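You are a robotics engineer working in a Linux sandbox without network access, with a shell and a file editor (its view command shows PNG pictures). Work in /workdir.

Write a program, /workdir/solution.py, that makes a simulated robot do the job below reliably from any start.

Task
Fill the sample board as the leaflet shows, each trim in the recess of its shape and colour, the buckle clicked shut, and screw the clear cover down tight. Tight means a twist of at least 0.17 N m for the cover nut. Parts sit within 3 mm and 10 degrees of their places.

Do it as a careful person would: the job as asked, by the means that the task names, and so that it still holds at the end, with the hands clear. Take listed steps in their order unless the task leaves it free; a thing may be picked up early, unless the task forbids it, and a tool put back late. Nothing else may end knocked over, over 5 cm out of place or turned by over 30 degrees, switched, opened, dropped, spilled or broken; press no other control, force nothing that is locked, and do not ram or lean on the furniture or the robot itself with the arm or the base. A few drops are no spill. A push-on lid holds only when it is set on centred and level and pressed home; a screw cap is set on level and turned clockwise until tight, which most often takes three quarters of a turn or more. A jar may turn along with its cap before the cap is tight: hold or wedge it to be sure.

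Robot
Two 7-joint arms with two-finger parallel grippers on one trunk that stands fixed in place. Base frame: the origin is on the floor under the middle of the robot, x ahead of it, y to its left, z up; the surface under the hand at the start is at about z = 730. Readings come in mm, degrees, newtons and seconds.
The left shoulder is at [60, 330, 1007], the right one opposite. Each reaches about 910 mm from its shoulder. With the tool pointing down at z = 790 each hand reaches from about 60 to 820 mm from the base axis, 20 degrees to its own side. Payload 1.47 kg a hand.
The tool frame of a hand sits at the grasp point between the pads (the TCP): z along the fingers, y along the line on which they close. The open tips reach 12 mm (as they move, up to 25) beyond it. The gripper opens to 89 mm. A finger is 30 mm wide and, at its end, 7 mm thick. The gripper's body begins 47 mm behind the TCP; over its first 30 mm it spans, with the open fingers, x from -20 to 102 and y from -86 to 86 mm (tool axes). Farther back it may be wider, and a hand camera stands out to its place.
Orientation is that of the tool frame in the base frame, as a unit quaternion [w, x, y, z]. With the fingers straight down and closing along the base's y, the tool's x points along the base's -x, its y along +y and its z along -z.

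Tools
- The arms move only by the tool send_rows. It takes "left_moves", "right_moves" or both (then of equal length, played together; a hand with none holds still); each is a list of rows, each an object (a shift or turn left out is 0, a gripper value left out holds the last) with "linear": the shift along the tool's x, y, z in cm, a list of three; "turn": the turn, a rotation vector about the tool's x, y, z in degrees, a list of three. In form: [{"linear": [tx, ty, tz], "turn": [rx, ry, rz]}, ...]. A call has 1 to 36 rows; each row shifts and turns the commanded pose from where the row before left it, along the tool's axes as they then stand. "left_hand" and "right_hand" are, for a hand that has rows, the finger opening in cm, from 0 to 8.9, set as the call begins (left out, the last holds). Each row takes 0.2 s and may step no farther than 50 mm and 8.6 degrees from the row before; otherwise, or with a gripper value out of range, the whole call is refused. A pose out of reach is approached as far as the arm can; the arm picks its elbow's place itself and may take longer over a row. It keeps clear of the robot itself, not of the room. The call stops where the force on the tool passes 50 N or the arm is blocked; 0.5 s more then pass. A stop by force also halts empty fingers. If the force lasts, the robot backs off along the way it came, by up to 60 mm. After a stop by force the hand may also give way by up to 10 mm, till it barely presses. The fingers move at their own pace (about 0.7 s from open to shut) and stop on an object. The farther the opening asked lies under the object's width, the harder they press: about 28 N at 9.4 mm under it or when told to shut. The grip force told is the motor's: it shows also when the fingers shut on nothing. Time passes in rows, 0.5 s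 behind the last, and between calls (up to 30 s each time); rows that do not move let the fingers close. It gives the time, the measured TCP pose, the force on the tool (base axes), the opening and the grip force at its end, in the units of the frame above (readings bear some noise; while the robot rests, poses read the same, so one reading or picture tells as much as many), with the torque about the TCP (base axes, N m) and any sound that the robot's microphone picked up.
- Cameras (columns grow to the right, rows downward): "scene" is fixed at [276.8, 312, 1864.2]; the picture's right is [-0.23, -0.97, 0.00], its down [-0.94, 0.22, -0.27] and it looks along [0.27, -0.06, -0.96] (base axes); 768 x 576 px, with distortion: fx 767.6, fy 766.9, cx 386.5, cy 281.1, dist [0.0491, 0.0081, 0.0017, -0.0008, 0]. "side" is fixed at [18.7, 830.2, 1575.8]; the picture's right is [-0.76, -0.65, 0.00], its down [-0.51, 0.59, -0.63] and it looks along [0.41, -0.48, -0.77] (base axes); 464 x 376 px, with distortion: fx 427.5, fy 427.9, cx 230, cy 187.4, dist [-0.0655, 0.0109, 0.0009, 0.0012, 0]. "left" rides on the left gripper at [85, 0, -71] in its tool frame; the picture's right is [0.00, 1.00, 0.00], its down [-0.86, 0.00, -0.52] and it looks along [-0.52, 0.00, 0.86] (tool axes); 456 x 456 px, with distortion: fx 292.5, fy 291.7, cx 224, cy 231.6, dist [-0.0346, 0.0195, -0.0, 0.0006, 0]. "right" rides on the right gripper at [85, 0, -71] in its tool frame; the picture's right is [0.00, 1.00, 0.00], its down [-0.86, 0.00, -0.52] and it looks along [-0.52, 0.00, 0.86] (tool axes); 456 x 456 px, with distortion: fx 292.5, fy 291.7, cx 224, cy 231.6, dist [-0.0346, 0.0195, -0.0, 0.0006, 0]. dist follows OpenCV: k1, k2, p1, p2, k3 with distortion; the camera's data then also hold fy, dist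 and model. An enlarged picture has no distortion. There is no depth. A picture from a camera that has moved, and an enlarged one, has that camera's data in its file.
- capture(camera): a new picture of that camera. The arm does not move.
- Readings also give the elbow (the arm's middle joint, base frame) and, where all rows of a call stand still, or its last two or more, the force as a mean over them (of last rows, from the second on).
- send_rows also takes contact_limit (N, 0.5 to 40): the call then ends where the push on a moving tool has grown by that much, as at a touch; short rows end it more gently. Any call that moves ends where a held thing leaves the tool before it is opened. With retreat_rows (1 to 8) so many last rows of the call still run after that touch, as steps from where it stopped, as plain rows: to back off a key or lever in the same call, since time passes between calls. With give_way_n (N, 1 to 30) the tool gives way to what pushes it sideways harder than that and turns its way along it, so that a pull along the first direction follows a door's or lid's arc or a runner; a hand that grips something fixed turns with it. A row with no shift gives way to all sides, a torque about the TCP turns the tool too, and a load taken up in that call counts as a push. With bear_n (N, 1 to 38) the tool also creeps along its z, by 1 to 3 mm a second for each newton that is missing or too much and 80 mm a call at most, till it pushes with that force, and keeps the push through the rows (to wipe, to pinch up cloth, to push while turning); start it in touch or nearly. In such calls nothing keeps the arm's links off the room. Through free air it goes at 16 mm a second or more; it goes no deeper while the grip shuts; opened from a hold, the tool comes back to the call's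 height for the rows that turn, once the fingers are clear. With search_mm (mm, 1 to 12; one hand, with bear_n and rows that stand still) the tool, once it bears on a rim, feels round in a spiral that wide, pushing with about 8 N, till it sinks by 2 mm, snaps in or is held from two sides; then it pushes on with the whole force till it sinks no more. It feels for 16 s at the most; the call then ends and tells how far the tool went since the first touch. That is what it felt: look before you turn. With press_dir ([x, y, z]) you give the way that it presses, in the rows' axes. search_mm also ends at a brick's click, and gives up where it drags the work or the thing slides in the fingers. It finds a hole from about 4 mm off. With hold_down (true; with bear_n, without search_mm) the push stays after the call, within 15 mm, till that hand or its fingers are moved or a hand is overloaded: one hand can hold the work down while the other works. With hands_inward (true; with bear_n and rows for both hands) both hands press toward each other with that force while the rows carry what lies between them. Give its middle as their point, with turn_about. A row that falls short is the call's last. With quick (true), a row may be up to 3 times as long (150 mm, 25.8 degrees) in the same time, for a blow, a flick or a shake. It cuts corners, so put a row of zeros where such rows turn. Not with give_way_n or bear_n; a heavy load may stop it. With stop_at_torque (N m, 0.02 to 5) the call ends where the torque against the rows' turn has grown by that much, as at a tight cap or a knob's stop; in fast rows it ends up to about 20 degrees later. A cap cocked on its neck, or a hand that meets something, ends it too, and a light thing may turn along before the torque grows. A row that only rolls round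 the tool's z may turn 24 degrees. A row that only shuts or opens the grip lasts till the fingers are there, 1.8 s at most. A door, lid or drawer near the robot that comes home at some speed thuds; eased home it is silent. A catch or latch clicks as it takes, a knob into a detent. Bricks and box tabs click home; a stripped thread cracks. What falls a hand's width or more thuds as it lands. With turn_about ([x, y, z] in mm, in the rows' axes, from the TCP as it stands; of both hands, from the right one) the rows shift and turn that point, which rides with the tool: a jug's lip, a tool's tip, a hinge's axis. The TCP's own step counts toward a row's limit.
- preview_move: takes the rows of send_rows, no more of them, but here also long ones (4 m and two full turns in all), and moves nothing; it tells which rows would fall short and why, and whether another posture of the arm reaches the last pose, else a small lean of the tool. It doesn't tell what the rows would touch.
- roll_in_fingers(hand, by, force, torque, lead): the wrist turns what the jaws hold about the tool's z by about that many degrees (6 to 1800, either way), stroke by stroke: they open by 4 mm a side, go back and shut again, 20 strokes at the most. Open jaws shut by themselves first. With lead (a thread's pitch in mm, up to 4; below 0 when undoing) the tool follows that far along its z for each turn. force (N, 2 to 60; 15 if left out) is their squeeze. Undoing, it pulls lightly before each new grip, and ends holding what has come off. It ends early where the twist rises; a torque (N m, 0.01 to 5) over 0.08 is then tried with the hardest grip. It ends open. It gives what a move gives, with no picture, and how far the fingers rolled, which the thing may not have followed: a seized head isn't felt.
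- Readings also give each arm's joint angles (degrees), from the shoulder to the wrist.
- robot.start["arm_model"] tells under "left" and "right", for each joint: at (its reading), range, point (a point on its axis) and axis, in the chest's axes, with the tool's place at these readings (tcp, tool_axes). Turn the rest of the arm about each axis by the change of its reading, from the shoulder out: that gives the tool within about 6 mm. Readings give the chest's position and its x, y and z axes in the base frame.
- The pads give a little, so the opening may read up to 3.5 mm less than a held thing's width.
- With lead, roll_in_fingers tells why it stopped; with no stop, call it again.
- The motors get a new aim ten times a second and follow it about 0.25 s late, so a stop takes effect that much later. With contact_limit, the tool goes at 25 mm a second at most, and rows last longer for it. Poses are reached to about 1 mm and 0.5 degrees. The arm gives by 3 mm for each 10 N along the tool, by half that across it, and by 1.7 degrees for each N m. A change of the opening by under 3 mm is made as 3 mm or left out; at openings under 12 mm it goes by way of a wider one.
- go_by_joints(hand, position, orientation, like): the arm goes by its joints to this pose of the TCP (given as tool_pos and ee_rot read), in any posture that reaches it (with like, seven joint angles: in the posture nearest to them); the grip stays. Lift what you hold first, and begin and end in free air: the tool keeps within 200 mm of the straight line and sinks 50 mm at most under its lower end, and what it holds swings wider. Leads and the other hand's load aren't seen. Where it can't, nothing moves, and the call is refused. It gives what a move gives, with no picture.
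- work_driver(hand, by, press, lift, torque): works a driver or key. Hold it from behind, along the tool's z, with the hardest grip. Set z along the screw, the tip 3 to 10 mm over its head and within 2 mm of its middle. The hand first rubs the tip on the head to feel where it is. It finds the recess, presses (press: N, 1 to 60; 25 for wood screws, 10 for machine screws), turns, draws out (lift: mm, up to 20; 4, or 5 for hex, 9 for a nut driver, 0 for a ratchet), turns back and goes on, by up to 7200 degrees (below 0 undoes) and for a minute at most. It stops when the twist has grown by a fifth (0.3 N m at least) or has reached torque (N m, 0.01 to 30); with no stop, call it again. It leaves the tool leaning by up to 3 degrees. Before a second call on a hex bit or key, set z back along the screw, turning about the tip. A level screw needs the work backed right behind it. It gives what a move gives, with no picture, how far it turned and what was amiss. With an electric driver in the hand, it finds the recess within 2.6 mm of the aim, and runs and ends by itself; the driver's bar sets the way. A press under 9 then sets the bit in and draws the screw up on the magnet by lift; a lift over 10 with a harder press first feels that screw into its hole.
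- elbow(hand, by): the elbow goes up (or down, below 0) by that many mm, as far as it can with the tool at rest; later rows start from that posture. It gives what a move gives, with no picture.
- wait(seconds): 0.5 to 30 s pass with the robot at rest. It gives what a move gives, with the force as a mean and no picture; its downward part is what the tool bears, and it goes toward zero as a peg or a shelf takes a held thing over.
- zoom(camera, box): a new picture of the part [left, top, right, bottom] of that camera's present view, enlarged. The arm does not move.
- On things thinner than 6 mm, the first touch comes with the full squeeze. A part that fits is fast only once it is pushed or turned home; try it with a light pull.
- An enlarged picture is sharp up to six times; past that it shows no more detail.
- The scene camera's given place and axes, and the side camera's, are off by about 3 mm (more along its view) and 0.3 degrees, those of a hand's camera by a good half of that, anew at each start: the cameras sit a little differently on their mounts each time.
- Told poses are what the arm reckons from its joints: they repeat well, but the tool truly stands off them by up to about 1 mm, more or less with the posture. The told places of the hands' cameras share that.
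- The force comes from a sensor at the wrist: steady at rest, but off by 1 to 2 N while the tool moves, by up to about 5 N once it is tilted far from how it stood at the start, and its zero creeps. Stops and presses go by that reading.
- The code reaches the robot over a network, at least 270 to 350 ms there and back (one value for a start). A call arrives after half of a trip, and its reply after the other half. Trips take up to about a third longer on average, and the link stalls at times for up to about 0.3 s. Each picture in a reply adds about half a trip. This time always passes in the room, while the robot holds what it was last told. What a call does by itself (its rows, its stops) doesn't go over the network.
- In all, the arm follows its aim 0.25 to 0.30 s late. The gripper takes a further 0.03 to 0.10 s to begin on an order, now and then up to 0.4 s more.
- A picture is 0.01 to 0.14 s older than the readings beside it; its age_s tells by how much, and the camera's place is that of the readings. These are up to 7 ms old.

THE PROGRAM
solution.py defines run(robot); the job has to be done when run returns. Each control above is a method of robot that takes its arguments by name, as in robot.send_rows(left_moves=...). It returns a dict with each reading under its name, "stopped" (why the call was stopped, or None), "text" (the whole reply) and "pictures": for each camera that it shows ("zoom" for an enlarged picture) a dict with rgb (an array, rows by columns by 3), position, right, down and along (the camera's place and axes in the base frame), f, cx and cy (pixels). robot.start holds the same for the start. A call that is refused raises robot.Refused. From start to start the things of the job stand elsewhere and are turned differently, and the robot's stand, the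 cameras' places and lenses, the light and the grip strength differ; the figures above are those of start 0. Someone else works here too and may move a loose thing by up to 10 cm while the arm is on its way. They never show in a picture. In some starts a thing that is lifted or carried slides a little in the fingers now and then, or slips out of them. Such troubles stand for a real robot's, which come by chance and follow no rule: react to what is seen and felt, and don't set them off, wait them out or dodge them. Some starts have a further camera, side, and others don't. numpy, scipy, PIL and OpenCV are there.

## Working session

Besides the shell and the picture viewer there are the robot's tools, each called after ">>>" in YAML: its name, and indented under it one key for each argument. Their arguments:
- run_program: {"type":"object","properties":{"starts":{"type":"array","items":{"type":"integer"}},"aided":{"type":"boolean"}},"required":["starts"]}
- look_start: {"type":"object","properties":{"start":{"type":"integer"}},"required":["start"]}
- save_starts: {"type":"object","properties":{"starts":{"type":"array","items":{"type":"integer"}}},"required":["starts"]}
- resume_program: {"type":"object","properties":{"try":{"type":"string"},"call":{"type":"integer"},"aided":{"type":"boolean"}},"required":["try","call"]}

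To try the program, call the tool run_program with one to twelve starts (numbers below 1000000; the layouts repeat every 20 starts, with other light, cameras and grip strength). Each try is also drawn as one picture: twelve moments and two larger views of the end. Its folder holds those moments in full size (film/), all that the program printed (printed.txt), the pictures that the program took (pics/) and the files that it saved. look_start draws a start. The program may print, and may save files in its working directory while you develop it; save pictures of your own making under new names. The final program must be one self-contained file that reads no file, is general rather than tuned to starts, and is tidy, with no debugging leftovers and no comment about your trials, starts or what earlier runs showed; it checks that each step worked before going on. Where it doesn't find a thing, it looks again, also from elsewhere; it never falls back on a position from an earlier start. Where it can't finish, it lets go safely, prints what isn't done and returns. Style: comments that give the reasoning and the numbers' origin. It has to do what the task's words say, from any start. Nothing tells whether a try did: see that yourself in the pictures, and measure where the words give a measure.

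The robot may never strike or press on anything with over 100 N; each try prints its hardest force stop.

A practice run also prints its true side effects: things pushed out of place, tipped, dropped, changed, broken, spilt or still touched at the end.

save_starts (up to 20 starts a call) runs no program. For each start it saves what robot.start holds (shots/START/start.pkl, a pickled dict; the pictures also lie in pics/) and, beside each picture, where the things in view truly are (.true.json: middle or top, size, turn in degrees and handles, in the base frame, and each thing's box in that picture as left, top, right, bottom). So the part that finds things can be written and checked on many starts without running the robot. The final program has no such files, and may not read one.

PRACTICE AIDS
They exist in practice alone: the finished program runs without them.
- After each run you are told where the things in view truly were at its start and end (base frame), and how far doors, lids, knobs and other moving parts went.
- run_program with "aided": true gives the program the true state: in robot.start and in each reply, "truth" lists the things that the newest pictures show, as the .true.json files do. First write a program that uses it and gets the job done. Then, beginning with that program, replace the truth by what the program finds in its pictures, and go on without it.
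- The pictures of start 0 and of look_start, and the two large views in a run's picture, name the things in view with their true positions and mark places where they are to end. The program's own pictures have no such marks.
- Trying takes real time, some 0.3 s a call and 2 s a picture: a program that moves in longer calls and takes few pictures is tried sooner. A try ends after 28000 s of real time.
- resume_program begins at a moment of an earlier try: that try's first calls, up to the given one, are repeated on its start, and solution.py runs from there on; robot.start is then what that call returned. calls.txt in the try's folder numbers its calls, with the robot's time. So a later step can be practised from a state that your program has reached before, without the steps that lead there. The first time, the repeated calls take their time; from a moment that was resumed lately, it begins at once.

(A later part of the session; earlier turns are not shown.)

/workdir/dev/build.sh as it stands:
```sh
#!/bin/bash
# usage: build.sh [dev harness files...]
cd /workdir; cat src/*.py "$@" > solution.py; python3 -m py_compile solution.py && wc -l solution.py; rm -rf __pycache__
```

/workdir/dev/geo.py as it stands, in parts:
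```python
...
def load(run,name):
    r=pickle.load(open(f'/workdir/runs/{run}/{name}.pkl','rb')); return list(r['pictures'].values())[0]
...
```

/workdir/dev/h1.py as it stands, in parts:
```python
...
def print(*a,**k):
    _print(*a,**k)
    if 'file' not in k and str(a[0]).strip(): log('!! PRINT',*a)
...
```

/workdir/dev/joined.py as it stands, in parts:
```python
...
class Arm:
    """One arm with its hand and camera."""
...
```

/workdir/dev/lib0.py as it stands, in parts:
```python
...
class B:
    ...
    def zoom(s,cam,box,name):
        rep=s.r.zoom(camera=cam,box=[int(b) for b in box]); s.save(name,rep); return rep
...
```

>>> run_program:
  starts: [103,104,105,106,107,108,109,110,111,112,113,114]

```text
start 103: the program ran to its end; ended at 1374 s after 721 calls; force stops 0; side effects: none; picture: runs/034_start103/film.png
truly, at the start (base frame, mm): sample rope lock middle [480.0, -216.0, 736.0], turned 80.0 degrees; sample rope lock middle [361.0, -212.0, 736.0], turned 128.0 degrees; sample rope lock middle [223.0, 120.0, 736.0], turned 125.0 degrees; sample rope lock middle [275.0, -242.0, 736.0], turned 48.0 degrees; sample rope lock middle [240.0, 24.0, 736.0], turned 55.0 degrees; narrow ladder buckle middle [394.0, -40.0, 753.0], turned -94.0 degrees; medium ladder buckle middle [390.0, -100.0, 753.0], turned -94.0 degrees; wide ladder buckle middle [399.0, 34.0, 753.0], turned -94.0 degrees; narrow strap ring middle [464.0, 40.0, 752.0], turned -94.0 degrees; medium strap ring middle [454.0, -105.0, 752.0], turned -94.0 degrees; wide strap ring middle [460.0, -30.0, 752.0], turned -94.0 degrees; barrel toggle middle [256.0, -10.0, 743.0], turned -154.0 degrees; barrel toggle middle [613.0, -92.0, 743.0], turned -45.0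 degrees; barrel toggle middle [580.0, 53.0, 743.0], turned -180.0 degrees; buckle socket middle [247.0, -130.0, 737.0], turned -14.0 degrees; board cover middle [421.0, 539.0, 743.0], turned -7.0 degrees
truly, at the end (base frame, mm): sample rope lock middle [488.0, 350.0, 748.0], turned -90.0 degrees; sample rope lock middle [487.0, 301.0, 748.0], turned -90.0 degrees; sample rope lock middle [487.0, 250.0, 748.0], turned -90.0 degrees; sample rope lock middle [488.0, 200.0, 748.0], turned -90.0 degrees; sample rope lock middle [488.0, 150.0, 748.0], turned -90.0 degrees; narrow ladder buckle middle [426.0, 368.0, 746.0], turned -90.0 degrees; medium ladder buckle middle [427.0, 330.0, 746.0], turned -91.0 degrees; wide ladder buckle middle [426.0, 283.0, 746.0], turned -90.0 degrees; narrow strap ring middle [426.0, 228.0, 745.0], turned -90.0 degrees; medium strap ring middle [426.0, 188.0, 745.0], turned -90.0 degrees; wide strap ring middle [426.0, 139.0, 745.0], turned -90.0 degrees; barrel toggle middle [356.0, 354.0, 755.0], turned 94.0 degrees; barrel toggle middle [356.0, 316.0, 755.0], turned -93.0 degrees; barrel toggle middle [355.0, 279.0, 755.0], turned 89.0 degrees; buckle socket middle [356.0, 208.0, 749.0], turned 0.0 degrees; board cover middle [414.0, 250.0, 783.0], turned -90.0 degrees
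Setback with the blue rope lock: the blue rope lock is not where it was.
The board is filled and its cover is tight.

start 104: the program ran to its end; ended at 1572 s after 830 calls; force stops 0; side effects: none; picture: runs/034_start104/film.png
truly, at the start (base frame, mm): sample rope lock middle [402.0, 140.0, 736.0], turned -158.0 degrees; sample rope lock middle [759.0, -118.0, 736.0], turned 90.0 degrees; sample rope lock middle [398.0, -37.0, 736.0], turned -20.0 degrees; sample rope lock middle [375.0, 33.0, 736.0], turned 88.0 degrees; sample rope lock middle [540.0, -222.0, 736.0], turned 86.0 degrees; narrow ladder buckle middle [545.0, -50.0, 753.0], turned -90.0 degrees; medium ladder buckle middle [545.0, -110.0, 753.0], turned -90.0 degrees; wide ladder buckle middle [545.0, 25.0, 753.0], turned -90.0 degrees; narrow strap ring middle [610.0, 35.0, 752.0], turned -90.0 degrees; medium strap ring middle [610.0, -110.0, 752.0], turned -90.0 degrees; wide strap ring middle [610.0, -35.0, 752.0], turned -90.0 degrees; barrel toggle middle [465.0, 32.0, 743.0], turned -106.0 degrees; barrel toggle middle [390.0, 83.0, 743.0], turned 50.0 degrees; barrel toggle middle [496.0, -79.0, 743.0], turned -99.0 degrees; buckle socket middle [420.0, -154.0, 737.0], turned 16.0 degrees; board cover middle [584.0, 568.0, 743.0], turned 1.0 degrees
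truly, at the end (base frame, mm): sample rope lock middle [637.0, 351.0, 748.0], turned -90.0 degrees; sample rope lock middle [638.0, 302.0, 748.0], turned -90.0 degrees; sample rope lock middle [638.0, 252.0, 748.0], turned -90.0 degrees; sample rope lock middle [637.0, 200.0, 748.0], turned -91.0 degrees; sample rope lock middle [638.0, 151.0, 748.0], turned -90.0 degrees; narrow ladder buckle middle [576.0, 369.0, 746.0], turned -90.0 degrees; medium ladder buckle middle [576.0, 331.0, 746.0], turned -90.0 degrees; wide ladder buckle middle [576.0, 284.0, 746.0], turned -90.0 degrees; narrow strap ring middle [575.0, 228.0, 745.0], turned -90.0 degrees; medium strap ring middle [576.0, 189.0, 745.0], turned -89.0 degrees; wide strap ring middle [577.0, 140.0, 745.0], turned -90.0 degrees; barrel toggle middle [505.0, 355.0, 755.0], turned 89.0 degrees; barrel toggle middle [505.0, 316.0, 755.0], turned -90.0 degrees; barrel toggle middle [506.0, 278.0, 755.0], turned 92.0 degrees; buckle socket middle [506.0, 208.0, 749.0], turned 1.0 degrees; board cover middle [565.0, 250.0, 783.0], turned 90.0 degrees
Setback with the blue rope lock: the blue rope lock is not where it was.
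Setback with the blue rope lock: the blue rope lock has slipped.
The board is filled and its cover is tight.

start 105: the program ran to its end; ended at 1567 s after 800 calls; force stops 0; side effects: none; picture: runs/034_start105/film.png
truly, at the start (base frame, mm): sample rope lock middle [361.0, -44.0, 736.0], turned -135.0 degrees; sample rope lock middle [326.0, 63.0, 736.0], turned -172.0 degrees; sample rope lock middle [367.0, -134.0, 736.0], turned 176.0 degrees; sample rope lock middle [347.0, -328.0, 736.0], turned 75.0 degrees; sample rope lock middle [598.0, -341.0, 736.0], turned -168.0 degrees; narrow ladder buckle middle [476.0, -148.0, 753.0], turned -89.0 degrees; medium ladder buckle middle [477.0, -208.0, 753.0], turned -89.0 degrees; wide ladder buckle middle [476.0, -73.0, 753.0], turned -89.0 degrees; narrow strap ring middle [541.0, -62.0, 752.0], turned -89.0 degrees; medium strap ring middle [542.0, -207.0, 752.0], turned -89.0 degrees; wide strap ring middle [541.0, -132.0, 752.0], turned -89.0 degrees; barrel toggle middle [672.0, 177.0, 743.0], turned 80.0 degrees; barrel toggle middle [678.0, 98.0, 743.0], turned 117.0 degrees; barrel toggle middle [679.0, -237.0, 743.0], turned 79.0 degrees; buckle socket middle [334.0, -211.0, 737.0], turned 1.0 degrees; board cover middle [486.0, 461.0, 743.0], turned -15.0 degrees
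truly, at the end (base frame, mm): sample rope lock middle [588.0, 251.0, 748.0], turned -90.0 degrees; sample rope lock middle [588.0, 201.0, 748.0], turned -90.0 degrees; sample rope lock middle [589.0, 151.0, 748.0], turned -90.0 degrees; sample rope lock middle [588.0, 100.0, 748.0], turned 89.0 degrees; sample rope lock middle [588.0, 51.0, 748.0], turned -89.0 degrees; narrow ladder buckle middle [526.0, 269.0, 746.0], turned -90.0 degrees; medium ladder buckle middle [527.0, 231.0, 746.0], turned -89.0 degrees; wide ladder buckle middle [527.0, 183.0, 746.0], turned -90.0 degrees; narrow strap ring middle [527.0, 128.0, 745.0], turned -90.0 degrees; medium strap ring middle [527.0, 88.0, 745.0], turned -90.0 degrees; wide strap ring middle [527.0, 39.0, 745.0], turned -90.0 degrees; barrel toggle middle [457.0, 254.0, 755.0], turned -92.0 degrees; barrel toggle middle [457.0, 216.0, 755.0], turned -90.0 degrees; barrel toggle middle [457.0, 179.0, 755.0], turned 90.0 degrees; buckle socket middle [457.0, 109.0, 749.0], turned 0.0 degrees; board cover middle [514.0, 150.0, 783.0], turned -90.0 degrees
Setback with the green rope lock: the green rope lock has slipped.
Setback with the orange toggle: the orange toggle is not where it was.
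The board is filled and its cover is tight.

start 106: the program ran to its end; ended at 1724 s after 828 calls; force stops 0; side effects: none; picture: runs/034_start106/film.png
truly, at the start (base frame, mm): sample rope lock middle [339.0, -37.0, 736.0], turned 124.0 degrees; sample rope lock middle [362.0, -398.0, 736.0], turned -85.0 degrees; sample rope lock middle [393.0, -133.0, 736.0], turned -89.0 degrees; sample rope lock middle [444.0, -255.0, 736.0], turned -104.0 degrees; sample rope lock middle [523.0, -359.0, 736.0], turned -11.0 degrees; narrow ladder buckle middle [531.0, -198.0, 753.0], turned -89.0 degrees; medium ladder buckle middle [531.0, -258.0, 753.0], turned -89.0 degrees; wide ladder buckle middle [530.0, -123.0, 753.0], turned -89.0 degrees; narrow strap ring middle [594.0, -113.0, 752.0], turned -89.0 degrees; medium strap ring middle [596.0, -258.0, 752.0], turned -89.0 degrees; wide strap ring middle [595.0, -183.0, 752.0], turned -89.0 degrees; barrel toggle middle [331.0, -245.0, 757.0], turned -143.0 degrees; barrel toggle middle [304.0, -119.0, 743.0], turned 79.0 degrees; barrel toggle middle [670.0, -159.0, 755.0], turned 40.0 degrees; buckle socket middle [325.0, -230.0, 737.0], turned -8.0 degrees; board cover middle [552.0, 429.0, 743.0], turned 0.0 degrees
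truly, at the end (base frame, mm): sample rope lock middle [590.0, 201.0, 748.0], turned -90.0 degrees; sample rope lock middle [589.0, 151.0, 748.0], turned -90.0 degrees; sample rope lock middle [589.0, 101.0, 748.0], turned -90.0 degrees; sample rope lock middle [589.0, 51.0, 748.0], turned -90.0 degrees; sample rope lock middle [588.0, 2.0, 748.0], turned -90.0 degrees; narrow ladder buckle middle [528.0, 219.0, 746.0], turned -90.0 degrees; medium ladder buckle middle [528.0, 182.0, 746.0], turned -90.0 degrees; wide ladder buckle middle [527.0, 134.0, 746.0], turned -90.0 degrees; narrow strap ring middle [527.0, 79.0, 745.0], turned -91.0 degrees; medium strap ring middle [527.0, 39.0, 745.0], turned -91.0 degrees; wide strap ring middle [527.0, -10.0, 745.0], turned -90.0 degrees; barrel toggle middle [458.0, 206.0, 755.0], turned 90.0 degrees; barrel toggle middle [457.0, 168.0, 755.0], turned -92.0 degrees; barrel toggle middle [457.0, 130.0, 755.0], turned 88.0 degrees; buckle socket middle [457.0, 60.0, 749.0], turned 0.0 degrees; board cover middle [516.0, 102.0, 783.0], turned 90.0 degrees
The board is filled and its cover is tight.

start 107: the program ran to its end; ended at 1404 s after 725 calls; force stops 0; side effects: none; picture: runs/034_start107/film.png
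truly, at the start (base frame, mm): sample rope lock middle [396.0, -33.0, 736.0], turned 30.0 degrees; sample rope lock middle [388.0, -217.0, 736.0], turned -79.0 degrees; sample rope lock middle [622.0, -250.0, 736.0], turned 176.0 degrees; sample rope lock middle [759.0, -58.0, 736.0], turned -76.0 degrees; sample rope lock middle [466.0, -126.0, 736.0], turned -34.0 degrees; narrow ladder buckle middle [545.0, -50.0, 753.0], turned -90.0 degrees; medium ladder buckle middle [545.0, -110.0, 753.0], turned -90.0 degrees; wide ladder buckle middle [545.0, 25.0, 753.0], turned -90.0 degrees; narrow strap ring middle [610.0, 35.0, 752.0], turned -90.0 degrees; medium strap ring middle [610.0, -110.0, 752.0], turned -90.0 degrees; wide strap ring middle [610.0, -35.0, 752.0], turned -90.0 degrees; barrel toggle middle [722.0, -14.0, 738.0], turned 111.0 degrees; barrel toggle middle [392.0, 153.0, 743.0], turned 178.0 degrees; barrel toggle middle [717.0, 279.0, 743.0], turned 10.0 degrees; buckle socket middle [384.0, -132.0, 737.0], turned -7.0 degrees; board cover middle [528.0, 562.0, 743.0], turned -4.0 degrees
truly, at the end (base frame, mm): sample rope lock middle [637.0, 350.0, 748.0], turned -89.0 degrees; sample rope lock middle [638.0, 300.0, 748.0], turned -90.0 degrees; sample rope lock middle [637.0, 251.0, 748.0], turned -90.0 degrees; sample rope lock middle [638.0, 200.0, 748.0], turned -89.0 degrees; sample rope lock middle [638.0, 150.0, 748.0], turned -90.0 degrees; narrow ladder buckle middle [576.0, 367.0, 746.0], turned -90.0 degrees; medium ladder buckle middle [575.0, 330.0, 746.0], turned -90.0 degrees; wide ladder buckle middle [576.0, 283.0, 746.0], turned -90.0 degrees; narrow strap ring middle [577.0, 228.0, 745.0], turned -90.0 degrees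; medium strap ring middle [577.0, 188.0, 745.0], turned -90.0 degrees; wide strap ring middle [577.0, 139.0, 745.0], turned -90.0 degrees; barrel toggle middle [506.0, 354.0, 755.0], turned 89.0 degrees; barrel toggle middle [505.0, 315.0, 755.0], turned 90.0 degrees; barrel toggle middle [506.0, 277.0, 755.0], turned -88.0 degrees; buckle socket middle [506.0, 208.0, 749.0], turned 1.0 degrees; board cover middle [565.0, 250.0, 783.0], turned -90.0 degrees
Setback with the buckle plug: the buckle plug is not where it was.
The board is filled and its cover is tight.

start 108: the program ran to its end; ended at 1436 s after 737 calls; force stops 0; side effects: none; picture: runs/034_start108/film.png
truly, at the start (base frame, mm): sample rope lock middle [415.0, -304.0, 736.0], turned 98.0 degrees; sample rope lock middle [237.0, -113.0, 736.0], turned -59.0 degrees; sample rope lock middle [314.0, -108.0, 736.0], turned 80.0 degrees; sample rope lock middle [594.0, -241.0, 736.0], turned -166.0 degrees; sample rope lock middle [318.0, -318.0, 736.0], turned -100.0 degrees; narrow ladder buckle middle [395.0, -150.0, 753.0], turned -90.0 degrees; medium ladder buckle middle [395.0, -210.0, 753.0], turned -90.0 degrees; wide ladder buckle middle [395.0, -75.0, 753.0], turned -90.0 degrees; narrow strap ring middle [460.0, -65.0, 752.0], turned -90.0 degrees; medium strap ring middle [460.0, -210.0, 752.0], turned -90.0 degrees; wide strap ring middle [460.0, -135.0, 752.0], turned -90.0 degrees; barrel toggle middle [604.0, -137.0, 743.0], turned -115.0 degrees; barrel toggle middle [569.0, -23.0, 743.0], turned 74.0 degrees; barrel toggle middle [283.0, -218.0, 743.0], turned 95.0 degrees; buckle socket middle [236.0, -203.0, 737.0], turned 1.0 degrees; board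 cover middle [391.0, 513.0, 743.0], turned -34.0 degrees
truly, at the end (base frame, mm): sample rope lock middle [488.0, 249.0, 748.0], turned -90.0 degrees; sample rope lock middle [487.0, 199.0, 748.0], turned -90.0 degrees; sample rope lock middle [487.0, 149.0, 748.0], turned -89.0 degrees; sample rope lock middle [487.0, 99.0, 748.0], turned -90.0 degrees; sample rope lock middle [488.0, 49.0, 748.0], turned -89.0 degrees; narrow ladder buckle middle [426.0, 268.0, 746.0], turned -90.0 degrees; medium ladder buckle middle [426.0, 229.0, 746.0], turned -90.0 degrees; wide ladder buckle middle [426.0, 183.0, 746.0], turned -90.0 degrees; narrow strap ring middle [425.0, 127.0, 745.0], turned -90.0 degrees; medium strap ring middle [426.0, 87.0, 745.0], turned -90.0 degrees; wide strap ring middle [427.0, 38.0, 745.0], turned -90.0 degrees; barrel toggle middle [355.0, 252.0, 755.0], turned 91.0 degrees; barrel toggle middle [356.0, 215.0, 755.0], turned -91.0 degrees; barrel toggle middle [355.0, 177.0, 755.0], turned 90.0 degrees; buckle socket middle [357.0, 107.0, 749.0], turned 0.0 degrees; board cover middle [414.0, 148.0, 783.0], turned -90.0 degrees
Setback with the 25 mm strap ring: the 25 mm strap ring has slipped.
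The board is filled and its cover is tight.

start 109: the program ran to its end; ended at 1650 s after 907 calls; force stops 0; side effects: none; picture: runs/034_start109/film.png
truly, at the start (base frame, mm): sample rope lock middle [238.0, 138.0, 736.0], turned -117.0 degrees; sample rope lock middle [325.0, 40.0, 736.0], turned 23.0 degrees; sample rope lock middle [228.0, 33.0, 736.0], turned -139.0 degrees; sample rope lock middle [238.0, -171.0, 736.0], turned -9.0 degrees; sample rope lock middle [418.0, -244.0, 736.0], turned -71.0 degrees; narrow ladder buckle middle [397.0, -44.0, 753.0], turned -91.0 degrees; medium ladder buckle middle [397.0, -104.0, 753.0], turned -91.0 degrees; wide ladder buckle middle [398.0, 31.0, 753.0], turned -91.0 degrees; narrow strap ring middle [463.0, 40.0, 752.0], turned -91.0 degrees; medium strap ring middle [462.0, -105.0, 752.0], turned -91.0 degrees; wide strap ring middle [463.0, -30.0, 752.0], turned -91.0 degrees; barrel toggle middle [296.0, -177.0, 743.0], turned -114.0 degrees; barrel toggle middle [519.0, -197.0, 743.0], turned -3.0 degrees; barrel toggle middle [521.0, 62.0, 755.0], turned 161.0 degrees; buckle socket middle [230.0, -65.0, 737.0], turned -20.0 degrees; board cover middle [377.0, 620.0, 743.0], turned 61.0 degrees
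truly, at the end (base frame, mm): sample rope lock middle [489.0, 350.0, 748.0], turned -90.0 degrees; sample rope lock middle [488.0, 300.0, 748.0], turned -90.0 degrees; sample rope lock middle [489.0, 250.0, 748.0], turned -90.0 degrees; sample rope lock middle [489.0, 201.0, 748.0], turned -90.0 degrees; sample rope lock middle [488.0, 150.0, 748.0], turned -91.0 degrees; narrow ladder buckle middle [427.0, 367.0, 746.0], turned -90.0 degrees; medium ladder buckle middle [428.0, 330.0, 746.0], turned -90.0 degrees; wide ladder buckle middle [427.0, 283.0, 746.0], turned -90.0 degrees; narrow strap ring middle [427.0, 228.0, 745.0], turned -90.0 degrees; medium strap ring middle [426.0, 188.0, 745.0], turned -90.0 degrees; wide strap ring middle [427.0, 139.0, 745.0], turned -90.0 degrees; barrel toggle middle [168.0, -84.0, 59.0], turned -66.0 degrees; barrel toggle middle [357.0, 316.0, 755.0], turned 89.0 degrees; barrel toggle middle [358.0, 278.0, 755.0], turned 91.0 degrees; buckle socket middle [357.0, 209.0, 749.0], turned 0.0 degrees; board cover middle [377.0, 620.0, 743.0], turned 61.0 degrees
Setback with the 20 mm strap ring: the 20 mm strap ring has slipped.
Setback with the orange toggle: the orange toggle has slipped.
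Setback with the orange toggle: the orange toggle is not where it was.
Setback with the orange toggle: the orange toggle is not where it was.
Setback with the orange toggle: the orange toggle is not where it was.
Setback with the orange toggle: the orange toggle is not where it was.
Setback with the orange toggle: the orange toggle is not where it was.
Setback with the orange toggle: the orange toggle is not where it was.
Setback with the orange toggle: the orange toggle is not where it was.
Setback with the orange toggle: the orange toggle is not where it was.
Setback with the orange toggle: the orange toggle is not where it was.
Setback with the orange toggle: the orange toggle is nowhere to be seen.
Setback with the orange toggle: the orange toggle is not where it was.
Not done: orange toggle, cover, far cover nut, near cover nut.

start 110: the program ran to its end; ended at 1602 s after 806 calls; force stops 0; side effects: none; picture: runs/034_start110/film.png
truly, at the start (base frame, mm): sample rope lock middle [298.0, 98.0, 736.0], turned -44.0 degrees; sample rope lock middle [331.0, -97.0, 736.0], turned -115.0 degrees; sample rope lock middle [358.0, -363.0, 736.0], turned -9.0 degrees; sample rope lock middle [448.0, -324.0, 736.0], turned 16.0 degrees; sample rope lock middle [665.0, -94.0, 736.0], turned -70.0 degrees; narrow ladder buckle middle [445.0, -150.0, 753.0], turned -90.0 degrees; medium ladder buckle middle [445.0, -210.0, 753.0], turned -90.0 degrees; wide ladder buckle middle [445.0, -75.0, 753.0], turned -90.0 degrees; narrow strap ring middle [510.0, -65.0, 752.0], turned -90.0 degrees; medium strap ring middle [510.0, -210.0, 752.0], turned -90.0 degrees; wide strap ring middle [510.0, -135.0, 752.0], turned -90.0 degrees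; barrel toggle middle [666.0, -185.0, 743.0], turned 121.0 degrees; barrel toggle middle [652.0, -250.0, 743.0], turned -88.0 degrees; barrel toggle middle [308.0, 45.0, 743.0], turned 113.0 degrees; buckle socket middle [264.0, -200.0, 737.0], turned -3.0 degrees; board cover middle [436.0, 491.0, 742.0], turned -23.0 degrees
truly, at the end (base frame, mm): sample rope lock middle [538.0, 250.0, 748.0], turned -90.0 degrees; sample rope lock middle [538.0, 201.0, 748.0], turned -91.0 degrees; sample rope lock middle [538.0, 151.0, 748.0], turned -90.0 degrees; sample rope lock middle [538.0, 101.0, 748.0], turned -91.0 degrees; sample rope lock middle [538.0, 50.0, 748.0], turned -90.0 degrees; narrow ladder buckle middle [477.0, 269.0, 746.0], turned -90.0 degrees; medium ladder buckle middle [477.0, 231.0, 746.0], turned -90.0 degrees; wide ladder buckle middle [477.0, 184.0, 746.0], turned -91.0 degrees; narrow strap ring middle [476.0, 129.0, 745.0], turned -90.0 degrees; medium strap ring middle [476.0, 89.0, 745.0], turned -90.0 degrees; wide strap ring middle [475.0, 40.0, 745.0], turned -90.0 degrees; barrel toggle middle [406.0, 255.0, 755.0], turned 90.0 degrees; barrel toggle middle [406.0, 216.0, 755.0], turned 90.0 degrees; barrel toggle middle [407.0, 179.0, 755.0], turned 90.0 degrees; buckle socket middle [405.0, 109.0, 749.0], turned -1.0 degrees; board cover middle [465.0, 151.0, 783.0], turned -90.0 degrees
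Setback with the orange toggle: the orange toggle has slipped.
Setback with the near cover nut: the near cover nut has slipped.
The board is filled and its cover is tight.

start 111: the program ran to its end; ended at 1803 s after 918 calls; force stops 0; side effects: none; picture: runs/034_start111/film.png
truly, at the start (base frame, mm): sample rope lock middle [228.0, -37.0, 736.0], turned -157.0 degrees; sample rope lock middle [334.0, -82.0, 736.0], turned 1.0 degrees; sample rope lock middle [268.0, 48.0, 736.0], turned 90.0 degrees; sample rope lock middle [313.0, -336.0, 736.0], turned -160.0 degrees; sample rope lock middle [329.0, -149.0, 736.0], turned 121.0 degrees; narrow ladder buckle middle [402.0, -150.0, 753.0], turned -91.0 degrees; medium ladder buckle middle [401.0, -210.0, 753.0], turned -91.0 degrees; wide ladder buckle middle [403.0, -75.0, 753.0], turned -91.0 degrees; narrow strap ring middle [468.0, -66.0, 752.0], turned -91.0 degrees; medium strap ring middle [466.0, -211.0, 752.0], turned -91.0 degrees; wide strap ring middle [467.0, -136.0, 752.0], turned -91.0 degrees; barrel toggle middle [613.0, -213.0, 743.0], turned 149.0 degrees; barrel toggle middle [286.0, -269.0, 743.0], turned -70.0 degrees; barrel toggle middle [590.0, -131.0, 743.0], turned 107.0 degrees; buckle socket middle [215.0, -113.0, 737.0], turned -2.0 degrees; board cover middle [453.0, 517.0, 743.0], turned 164.0 degrees
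truly, at the end (base frame, mm): sample rope lock middle [489.0, 250.0, 748.0], turned -90.0 degrees; sample rope lock middle [489.0, 200.0, 748.0], turned -90.0 degrees; sample rope lock middle [489.0, 151.0, 748.0], turned -90.0 degrees; sample rope lock middle [489.0, 101.0, 748.0], turned -91.0 degrees; sample rope lock middle [489.0, 51.0, 748.0], turned -90.0 degrees; narrow ladder buckle middle [427.0, 268.0, 746.0], turned -89.0 degrees; medium ladder buckle middle [427.0, 230.0, 746.0], turned -89.0 degrees; wide ladder buckle middle [426.0, 182.0, 746.0], turned -89.0 degrees; narrow strap ring middle [428.0, 127.0, 745.0], turned -90.0 degrees; medium strap ring middle [428.0, 87.0, 745.0], turned -90.0 degrees; wide strap ring middle [428.0, 39.0, 745.0], turned -90.0 degrees; barrel toggle middle [356.0, 253.0, 755.0], turned 89.0 degrees; barrel toggle middle [357.0, 216.0, 755.0], turned 90.0 degrees; barrel toggle middle [356.0, 178.0, 755.0], turned -89.0 degrees; buckle socket middle [357.0, 107.0, 749.0], turned 0.0 degrees; board cover middle [416.0, 150.0, 783.0], turned 90.0 degrees
Setback with the blue rope lock: the blue rope lock has slipped.
Setback with the green rope lock: the green rope lock has slipped.
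Setback with the buckle socket: the buckle socket is not where it was.
Setback with the pink toggle: the pink toggle has slipped.
The board is filled and its cover is tight.

start 112: the program ran to its end; ended at 1435 s after 715 calls; force stops 0; side effects: none; picture: runs/034_start112/film.png
truly, at the start (base frame, mm): sample rope lock middle [409.0, -145.0, 736.0], turned -170.0 degrees; sample rope lock middle [367.0, -294.0, 736.0], turned 115.0 degrees; sample rope lock middle [350.0, -81.0, 736.0], turned -81.0 degrees; sample rope lock middle [408.0, -83.0, 736.0], turned 91.0 degrees; sample rope lock middle [512.0, -283.0, 736.0], turned 47.0 degrees; narrow ladder buckle middle [485.0, -91.0, 753.0], turned -94.0 degrees; medium ladder buckle middle [480.0, -151.0, 753.0], turned -94.0 degrees; wide ladder buckle middle [491.0, -16.0, 753.0], turned -94.0 degrees; narrow strap ring middle [556.0, -11.0, 752.0], turned -94.0 degrees; medium strap ring middle [545.0, -156.0, 752.0], turned -94.0 degrees; wide strap ring middle [551.0, -81.0, 752.0], turned -94.0 degrees; barrel toggle middle [718.0, -35.0, 743.0], turned 77.0 degrees; barrel toggle middle [700.0, -164.0, 743.0], turned 94.0 degrees; barrel toggle middle [344.0, -245.0, 743.0], turned -32.0 degrees; buckle socket middle [330.0, -180.0, 737.0], turned -14.0 degrees; board cover middle [485.0, 497.0, 743.0], turned 6.0 degrees
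truly, at the end (base frame, mm): sample rope lock middle [586.0, 300.0, 748.0], turned -90.0 degrees; sample rope lock middle [587.0, 251.0, 748.0], turned -90.0 degrees; sample rope lock middle [587.0, 201.0, 748.0], turned -90.0 degrees; sample rope lock middle [587.0, 151.0, 748.0], turned -89.0 degrees; sample rope lock middle [587.0, 101.0, 748.0], turned -89.0 degrees; narrow ladder buckle middle [525.0, 318.0, 746.0], turned -89.0 degrees; medium ladder buckle middle [525.0, 280.0, 746.0], turned -90.0 degrees; wide ladder buckle middle [524.0, 233.0, 746.0], turned -90.0 degrees; narrow strap ring middle [525.0, 179.0, 745.0], turned -89.0 degrees; medium strap ring middle [526.0, 138.0, 745.0], turned -90.0 degrees; wide strap ring middle [525.0, 89.0, 745.0], turned -89.0 degrees; barrel toggle middle [454.0, 304.0, 755.0], turned -90.0 degrees; barrel toggle middle [455.0, 265.0, 755.0], turned -89.0 degrees; barrel toggle middle [455.0, 227.0, 755.0], turned -88.0 degrees; buckle socket middle [455.0, 158.0, 749.0], turned 0.0 degrees; board cover middle [513.0, 200.0, 783.0], turned 90.0 degrees
The board is filled and its cover is tight.

start 113: the program ran to its end; ended at 1631 s after 876 calls; force stops 0; side effects: none; picture: runs/034_start113/film.png
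truly, at the start (base frame, mm): sample rope lock middle [326.0, -139.0, 736.0], turned -145.0 degrees; sample rope lock middle [257.0, 43.0, 736.0], turned -75.0 degrees; sample rope lock middle [387.0, 105.0, 736.0], turned -100.0 degrees; sample rope lock middle [362.0, -63.0, 736.0], turned 44.0 degrees; sample rope lock middle [673.0, -75.0, 736.0], turned 6.0 degrees; narrow ladder buckle middle [463.0, -7.0, 753.0], turned -85.0 degrees; medium ladder buckle middle [467.0, -66.0, 753.0], turned -85.0 degrees; wide ladder buckle middle [457.0, 68.0, 753.0], turned -85.0 degrees; narrow strap ring middle [520.0, 83.0, 752.0], turned -85.0 degrees; medium strap ring middle [532.0, -61.0, 752.0], turned -85.0 degrees; wide strap ring middle [526.0, 14.0, 752.0], turned -85.0 degrees; barrel toggle middle [351.0, -61.0, 754.0], turned -57.0 degrees; barrel toggle middle [356.0, 51.0, 743.0], turned -172.0 degrees; barrel toggle middle [713.0, -77.0, 743.0], turned -63.0 degrees; buckle socket middle [365.0, 19.0, 737.0], turned -11.0 degrees; board cover middle [406.0, 594.0, 743.0], turned 6.0 degrees
truly, at the end (base frame, mm): sample rope lock middle [538.0, 399.0, 748.0], turned -90.0 degrees; sample rope lock middle [538.0, 349.0, 748.0], turned -90.0 degrees; sample rope lock middle [537.0, 299.0, 748.0], turned -90.0 degrees; sample rope lock middle [537.0, 250.0, 748.0], turned -91.0 degrees; sample rope lock middle [537.0, 200.0, 748.0], turned -91.0 degrees; narrow ladder buckle middle [476.0, 417.0, 746.0], turned -90.0 degrees; medium ladder buckle middle [476.0, 380.0, 746.0], turned -90.0 degrees; wide ladder buckle middle [476.0, 332.0, 746.0], turned -91.0 degrees; narrow strap ring middle [476.0, 278.0, 745.0], turned -91.0 degrees; medium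 strap ring middle [474.0, 238.0, 745.0], turned -91.0 degrees; wide strap ring middle [475.0, 189.0, 745.0], turned -90.0 degrees; barrel toggle middle [406.0, 404.0, 755.0], turned -88.0 degrees; barrel toggle middle [406.0, 367.0, 755.0], turned 91.0 degrees; barrel toggle middle [405.0, 328.0, 755.0], turned 89.0 degrees; buckle socket middle [405.0, 259.0, 749.0], turned 0.0 degrees; board cover middle [464.0, 300.0, 783.0], turned 90.0 degrees
Setback with the red rope lock: the red rope lock has slipped.
Setback with the white rope lock: the white rope lock has slipped.
Setback with the orange toggle: the orange toggle is not where it was.
Setback with the far cover nut: the far cover nut has slipped.
The board is filled and its cover is tight.

start 114: the program ran to its end; ended at 1475 s after 741 calls; force stops 0; side effects: none; picture: runs/034_start114/film.png
truly, at the start (base frame, mm): sample rope lock middle [312.0, -343.0, 736.0], turned 113.0 degrees; sample rope lock middle [262.0, 50.0, 736.0], turned 153.0 degrees; sample rope lock middle [378.0, -57.0, 736.0], turned -42.0 degrees; sample rope lock middle [284.0, -136.0, 736.0], turned -24.0 degrees; sample rope lock middle [472.0, -311.0, 736.0], turned -36.0 degrees; narrow ladder buckle middle [457.0, -147.0, 753.0], turned -92.0 degrees; medium ladder buckle middle [455.0, -207.0, 753.0], turned -92.0 degrees; wide ladder buckle middle [460.0, -72.0, 753.0], turned -92.0 degrees; narrow strap ring middle [525.0, -64.0, 752.0], turned -92.0 degrees; medium strap ring middle [520.0, -209.0, 752.0], turned -92.0 degrees; wide strap ring middle [523.0, -134.0, 752.0], turned -92.0 degrees; barrel toggle middle [647.0, -233.0, 743.0], turned 105.0 degrees; barrel toggle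 middle [316.0, 126.0, 743.0], turned -24.0 degrees; barrel toggle middle [400.0, -269.0, 737.0], turned 115.0 degrees; buckle socket middle [311.0, -201.0, 737.0], turned 2.0 degrees; board cover middle [459.0, 458.0, 743.0], turned -14.0 degrees
truly, at the end (base frame, mm): sample rope lock middle [538.0, 250.0, 748.0], turned -90.0 degrees; sample rope lock middle [539.0, 200.0, 748.0], turned -90.0 degrees; sample rope lock middle [538.0, 151.0, 748.0], turned -90.0 degrees; sample rope lock middle [538.0, 101.0, 748.0], turned -90.0 degrees; sample rope lock middle [538.0, 51.0, 748.0], turned -90.0 degrees; narrow ladder buckle middle [477.0, 269.0, 746.0], turned -90.0 degrees; medium ladder buckle middle [477.0, 231.0, 746.0], turned -90.0 degrees; wide ladder buckle middle [477.0, 184.0, 746.0], turned -90.0 degrees; narrow strap ring middle [477.0, 129.0, 745.0], turned -90.0 degrees; medium strap ring middle [476.0, 89.0, 745.0], turned -91.0 degrees; wide strap ring middle [476.0, 40.0, 745.0], turned -90.0 degrees; barrel toggle middle [407.0, 255.0, 755.0], turned -90.0 degrees; barrel toggle middle [406.0, 217.0, 755.0], turned -92.0 degrees; barrel toggle middle [407.0, 179.0, 755.0], turned -90.0 degrees; buckle socket middle [407.0, 109.0, 749.0], turned 0.0 degrees; board cover middle [465.0, 151.0, 783.0], turned -91.0 degrees
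Setback with the red rope lock: the red rope lock has slipped.
The board is filled and its cover is tight.
```

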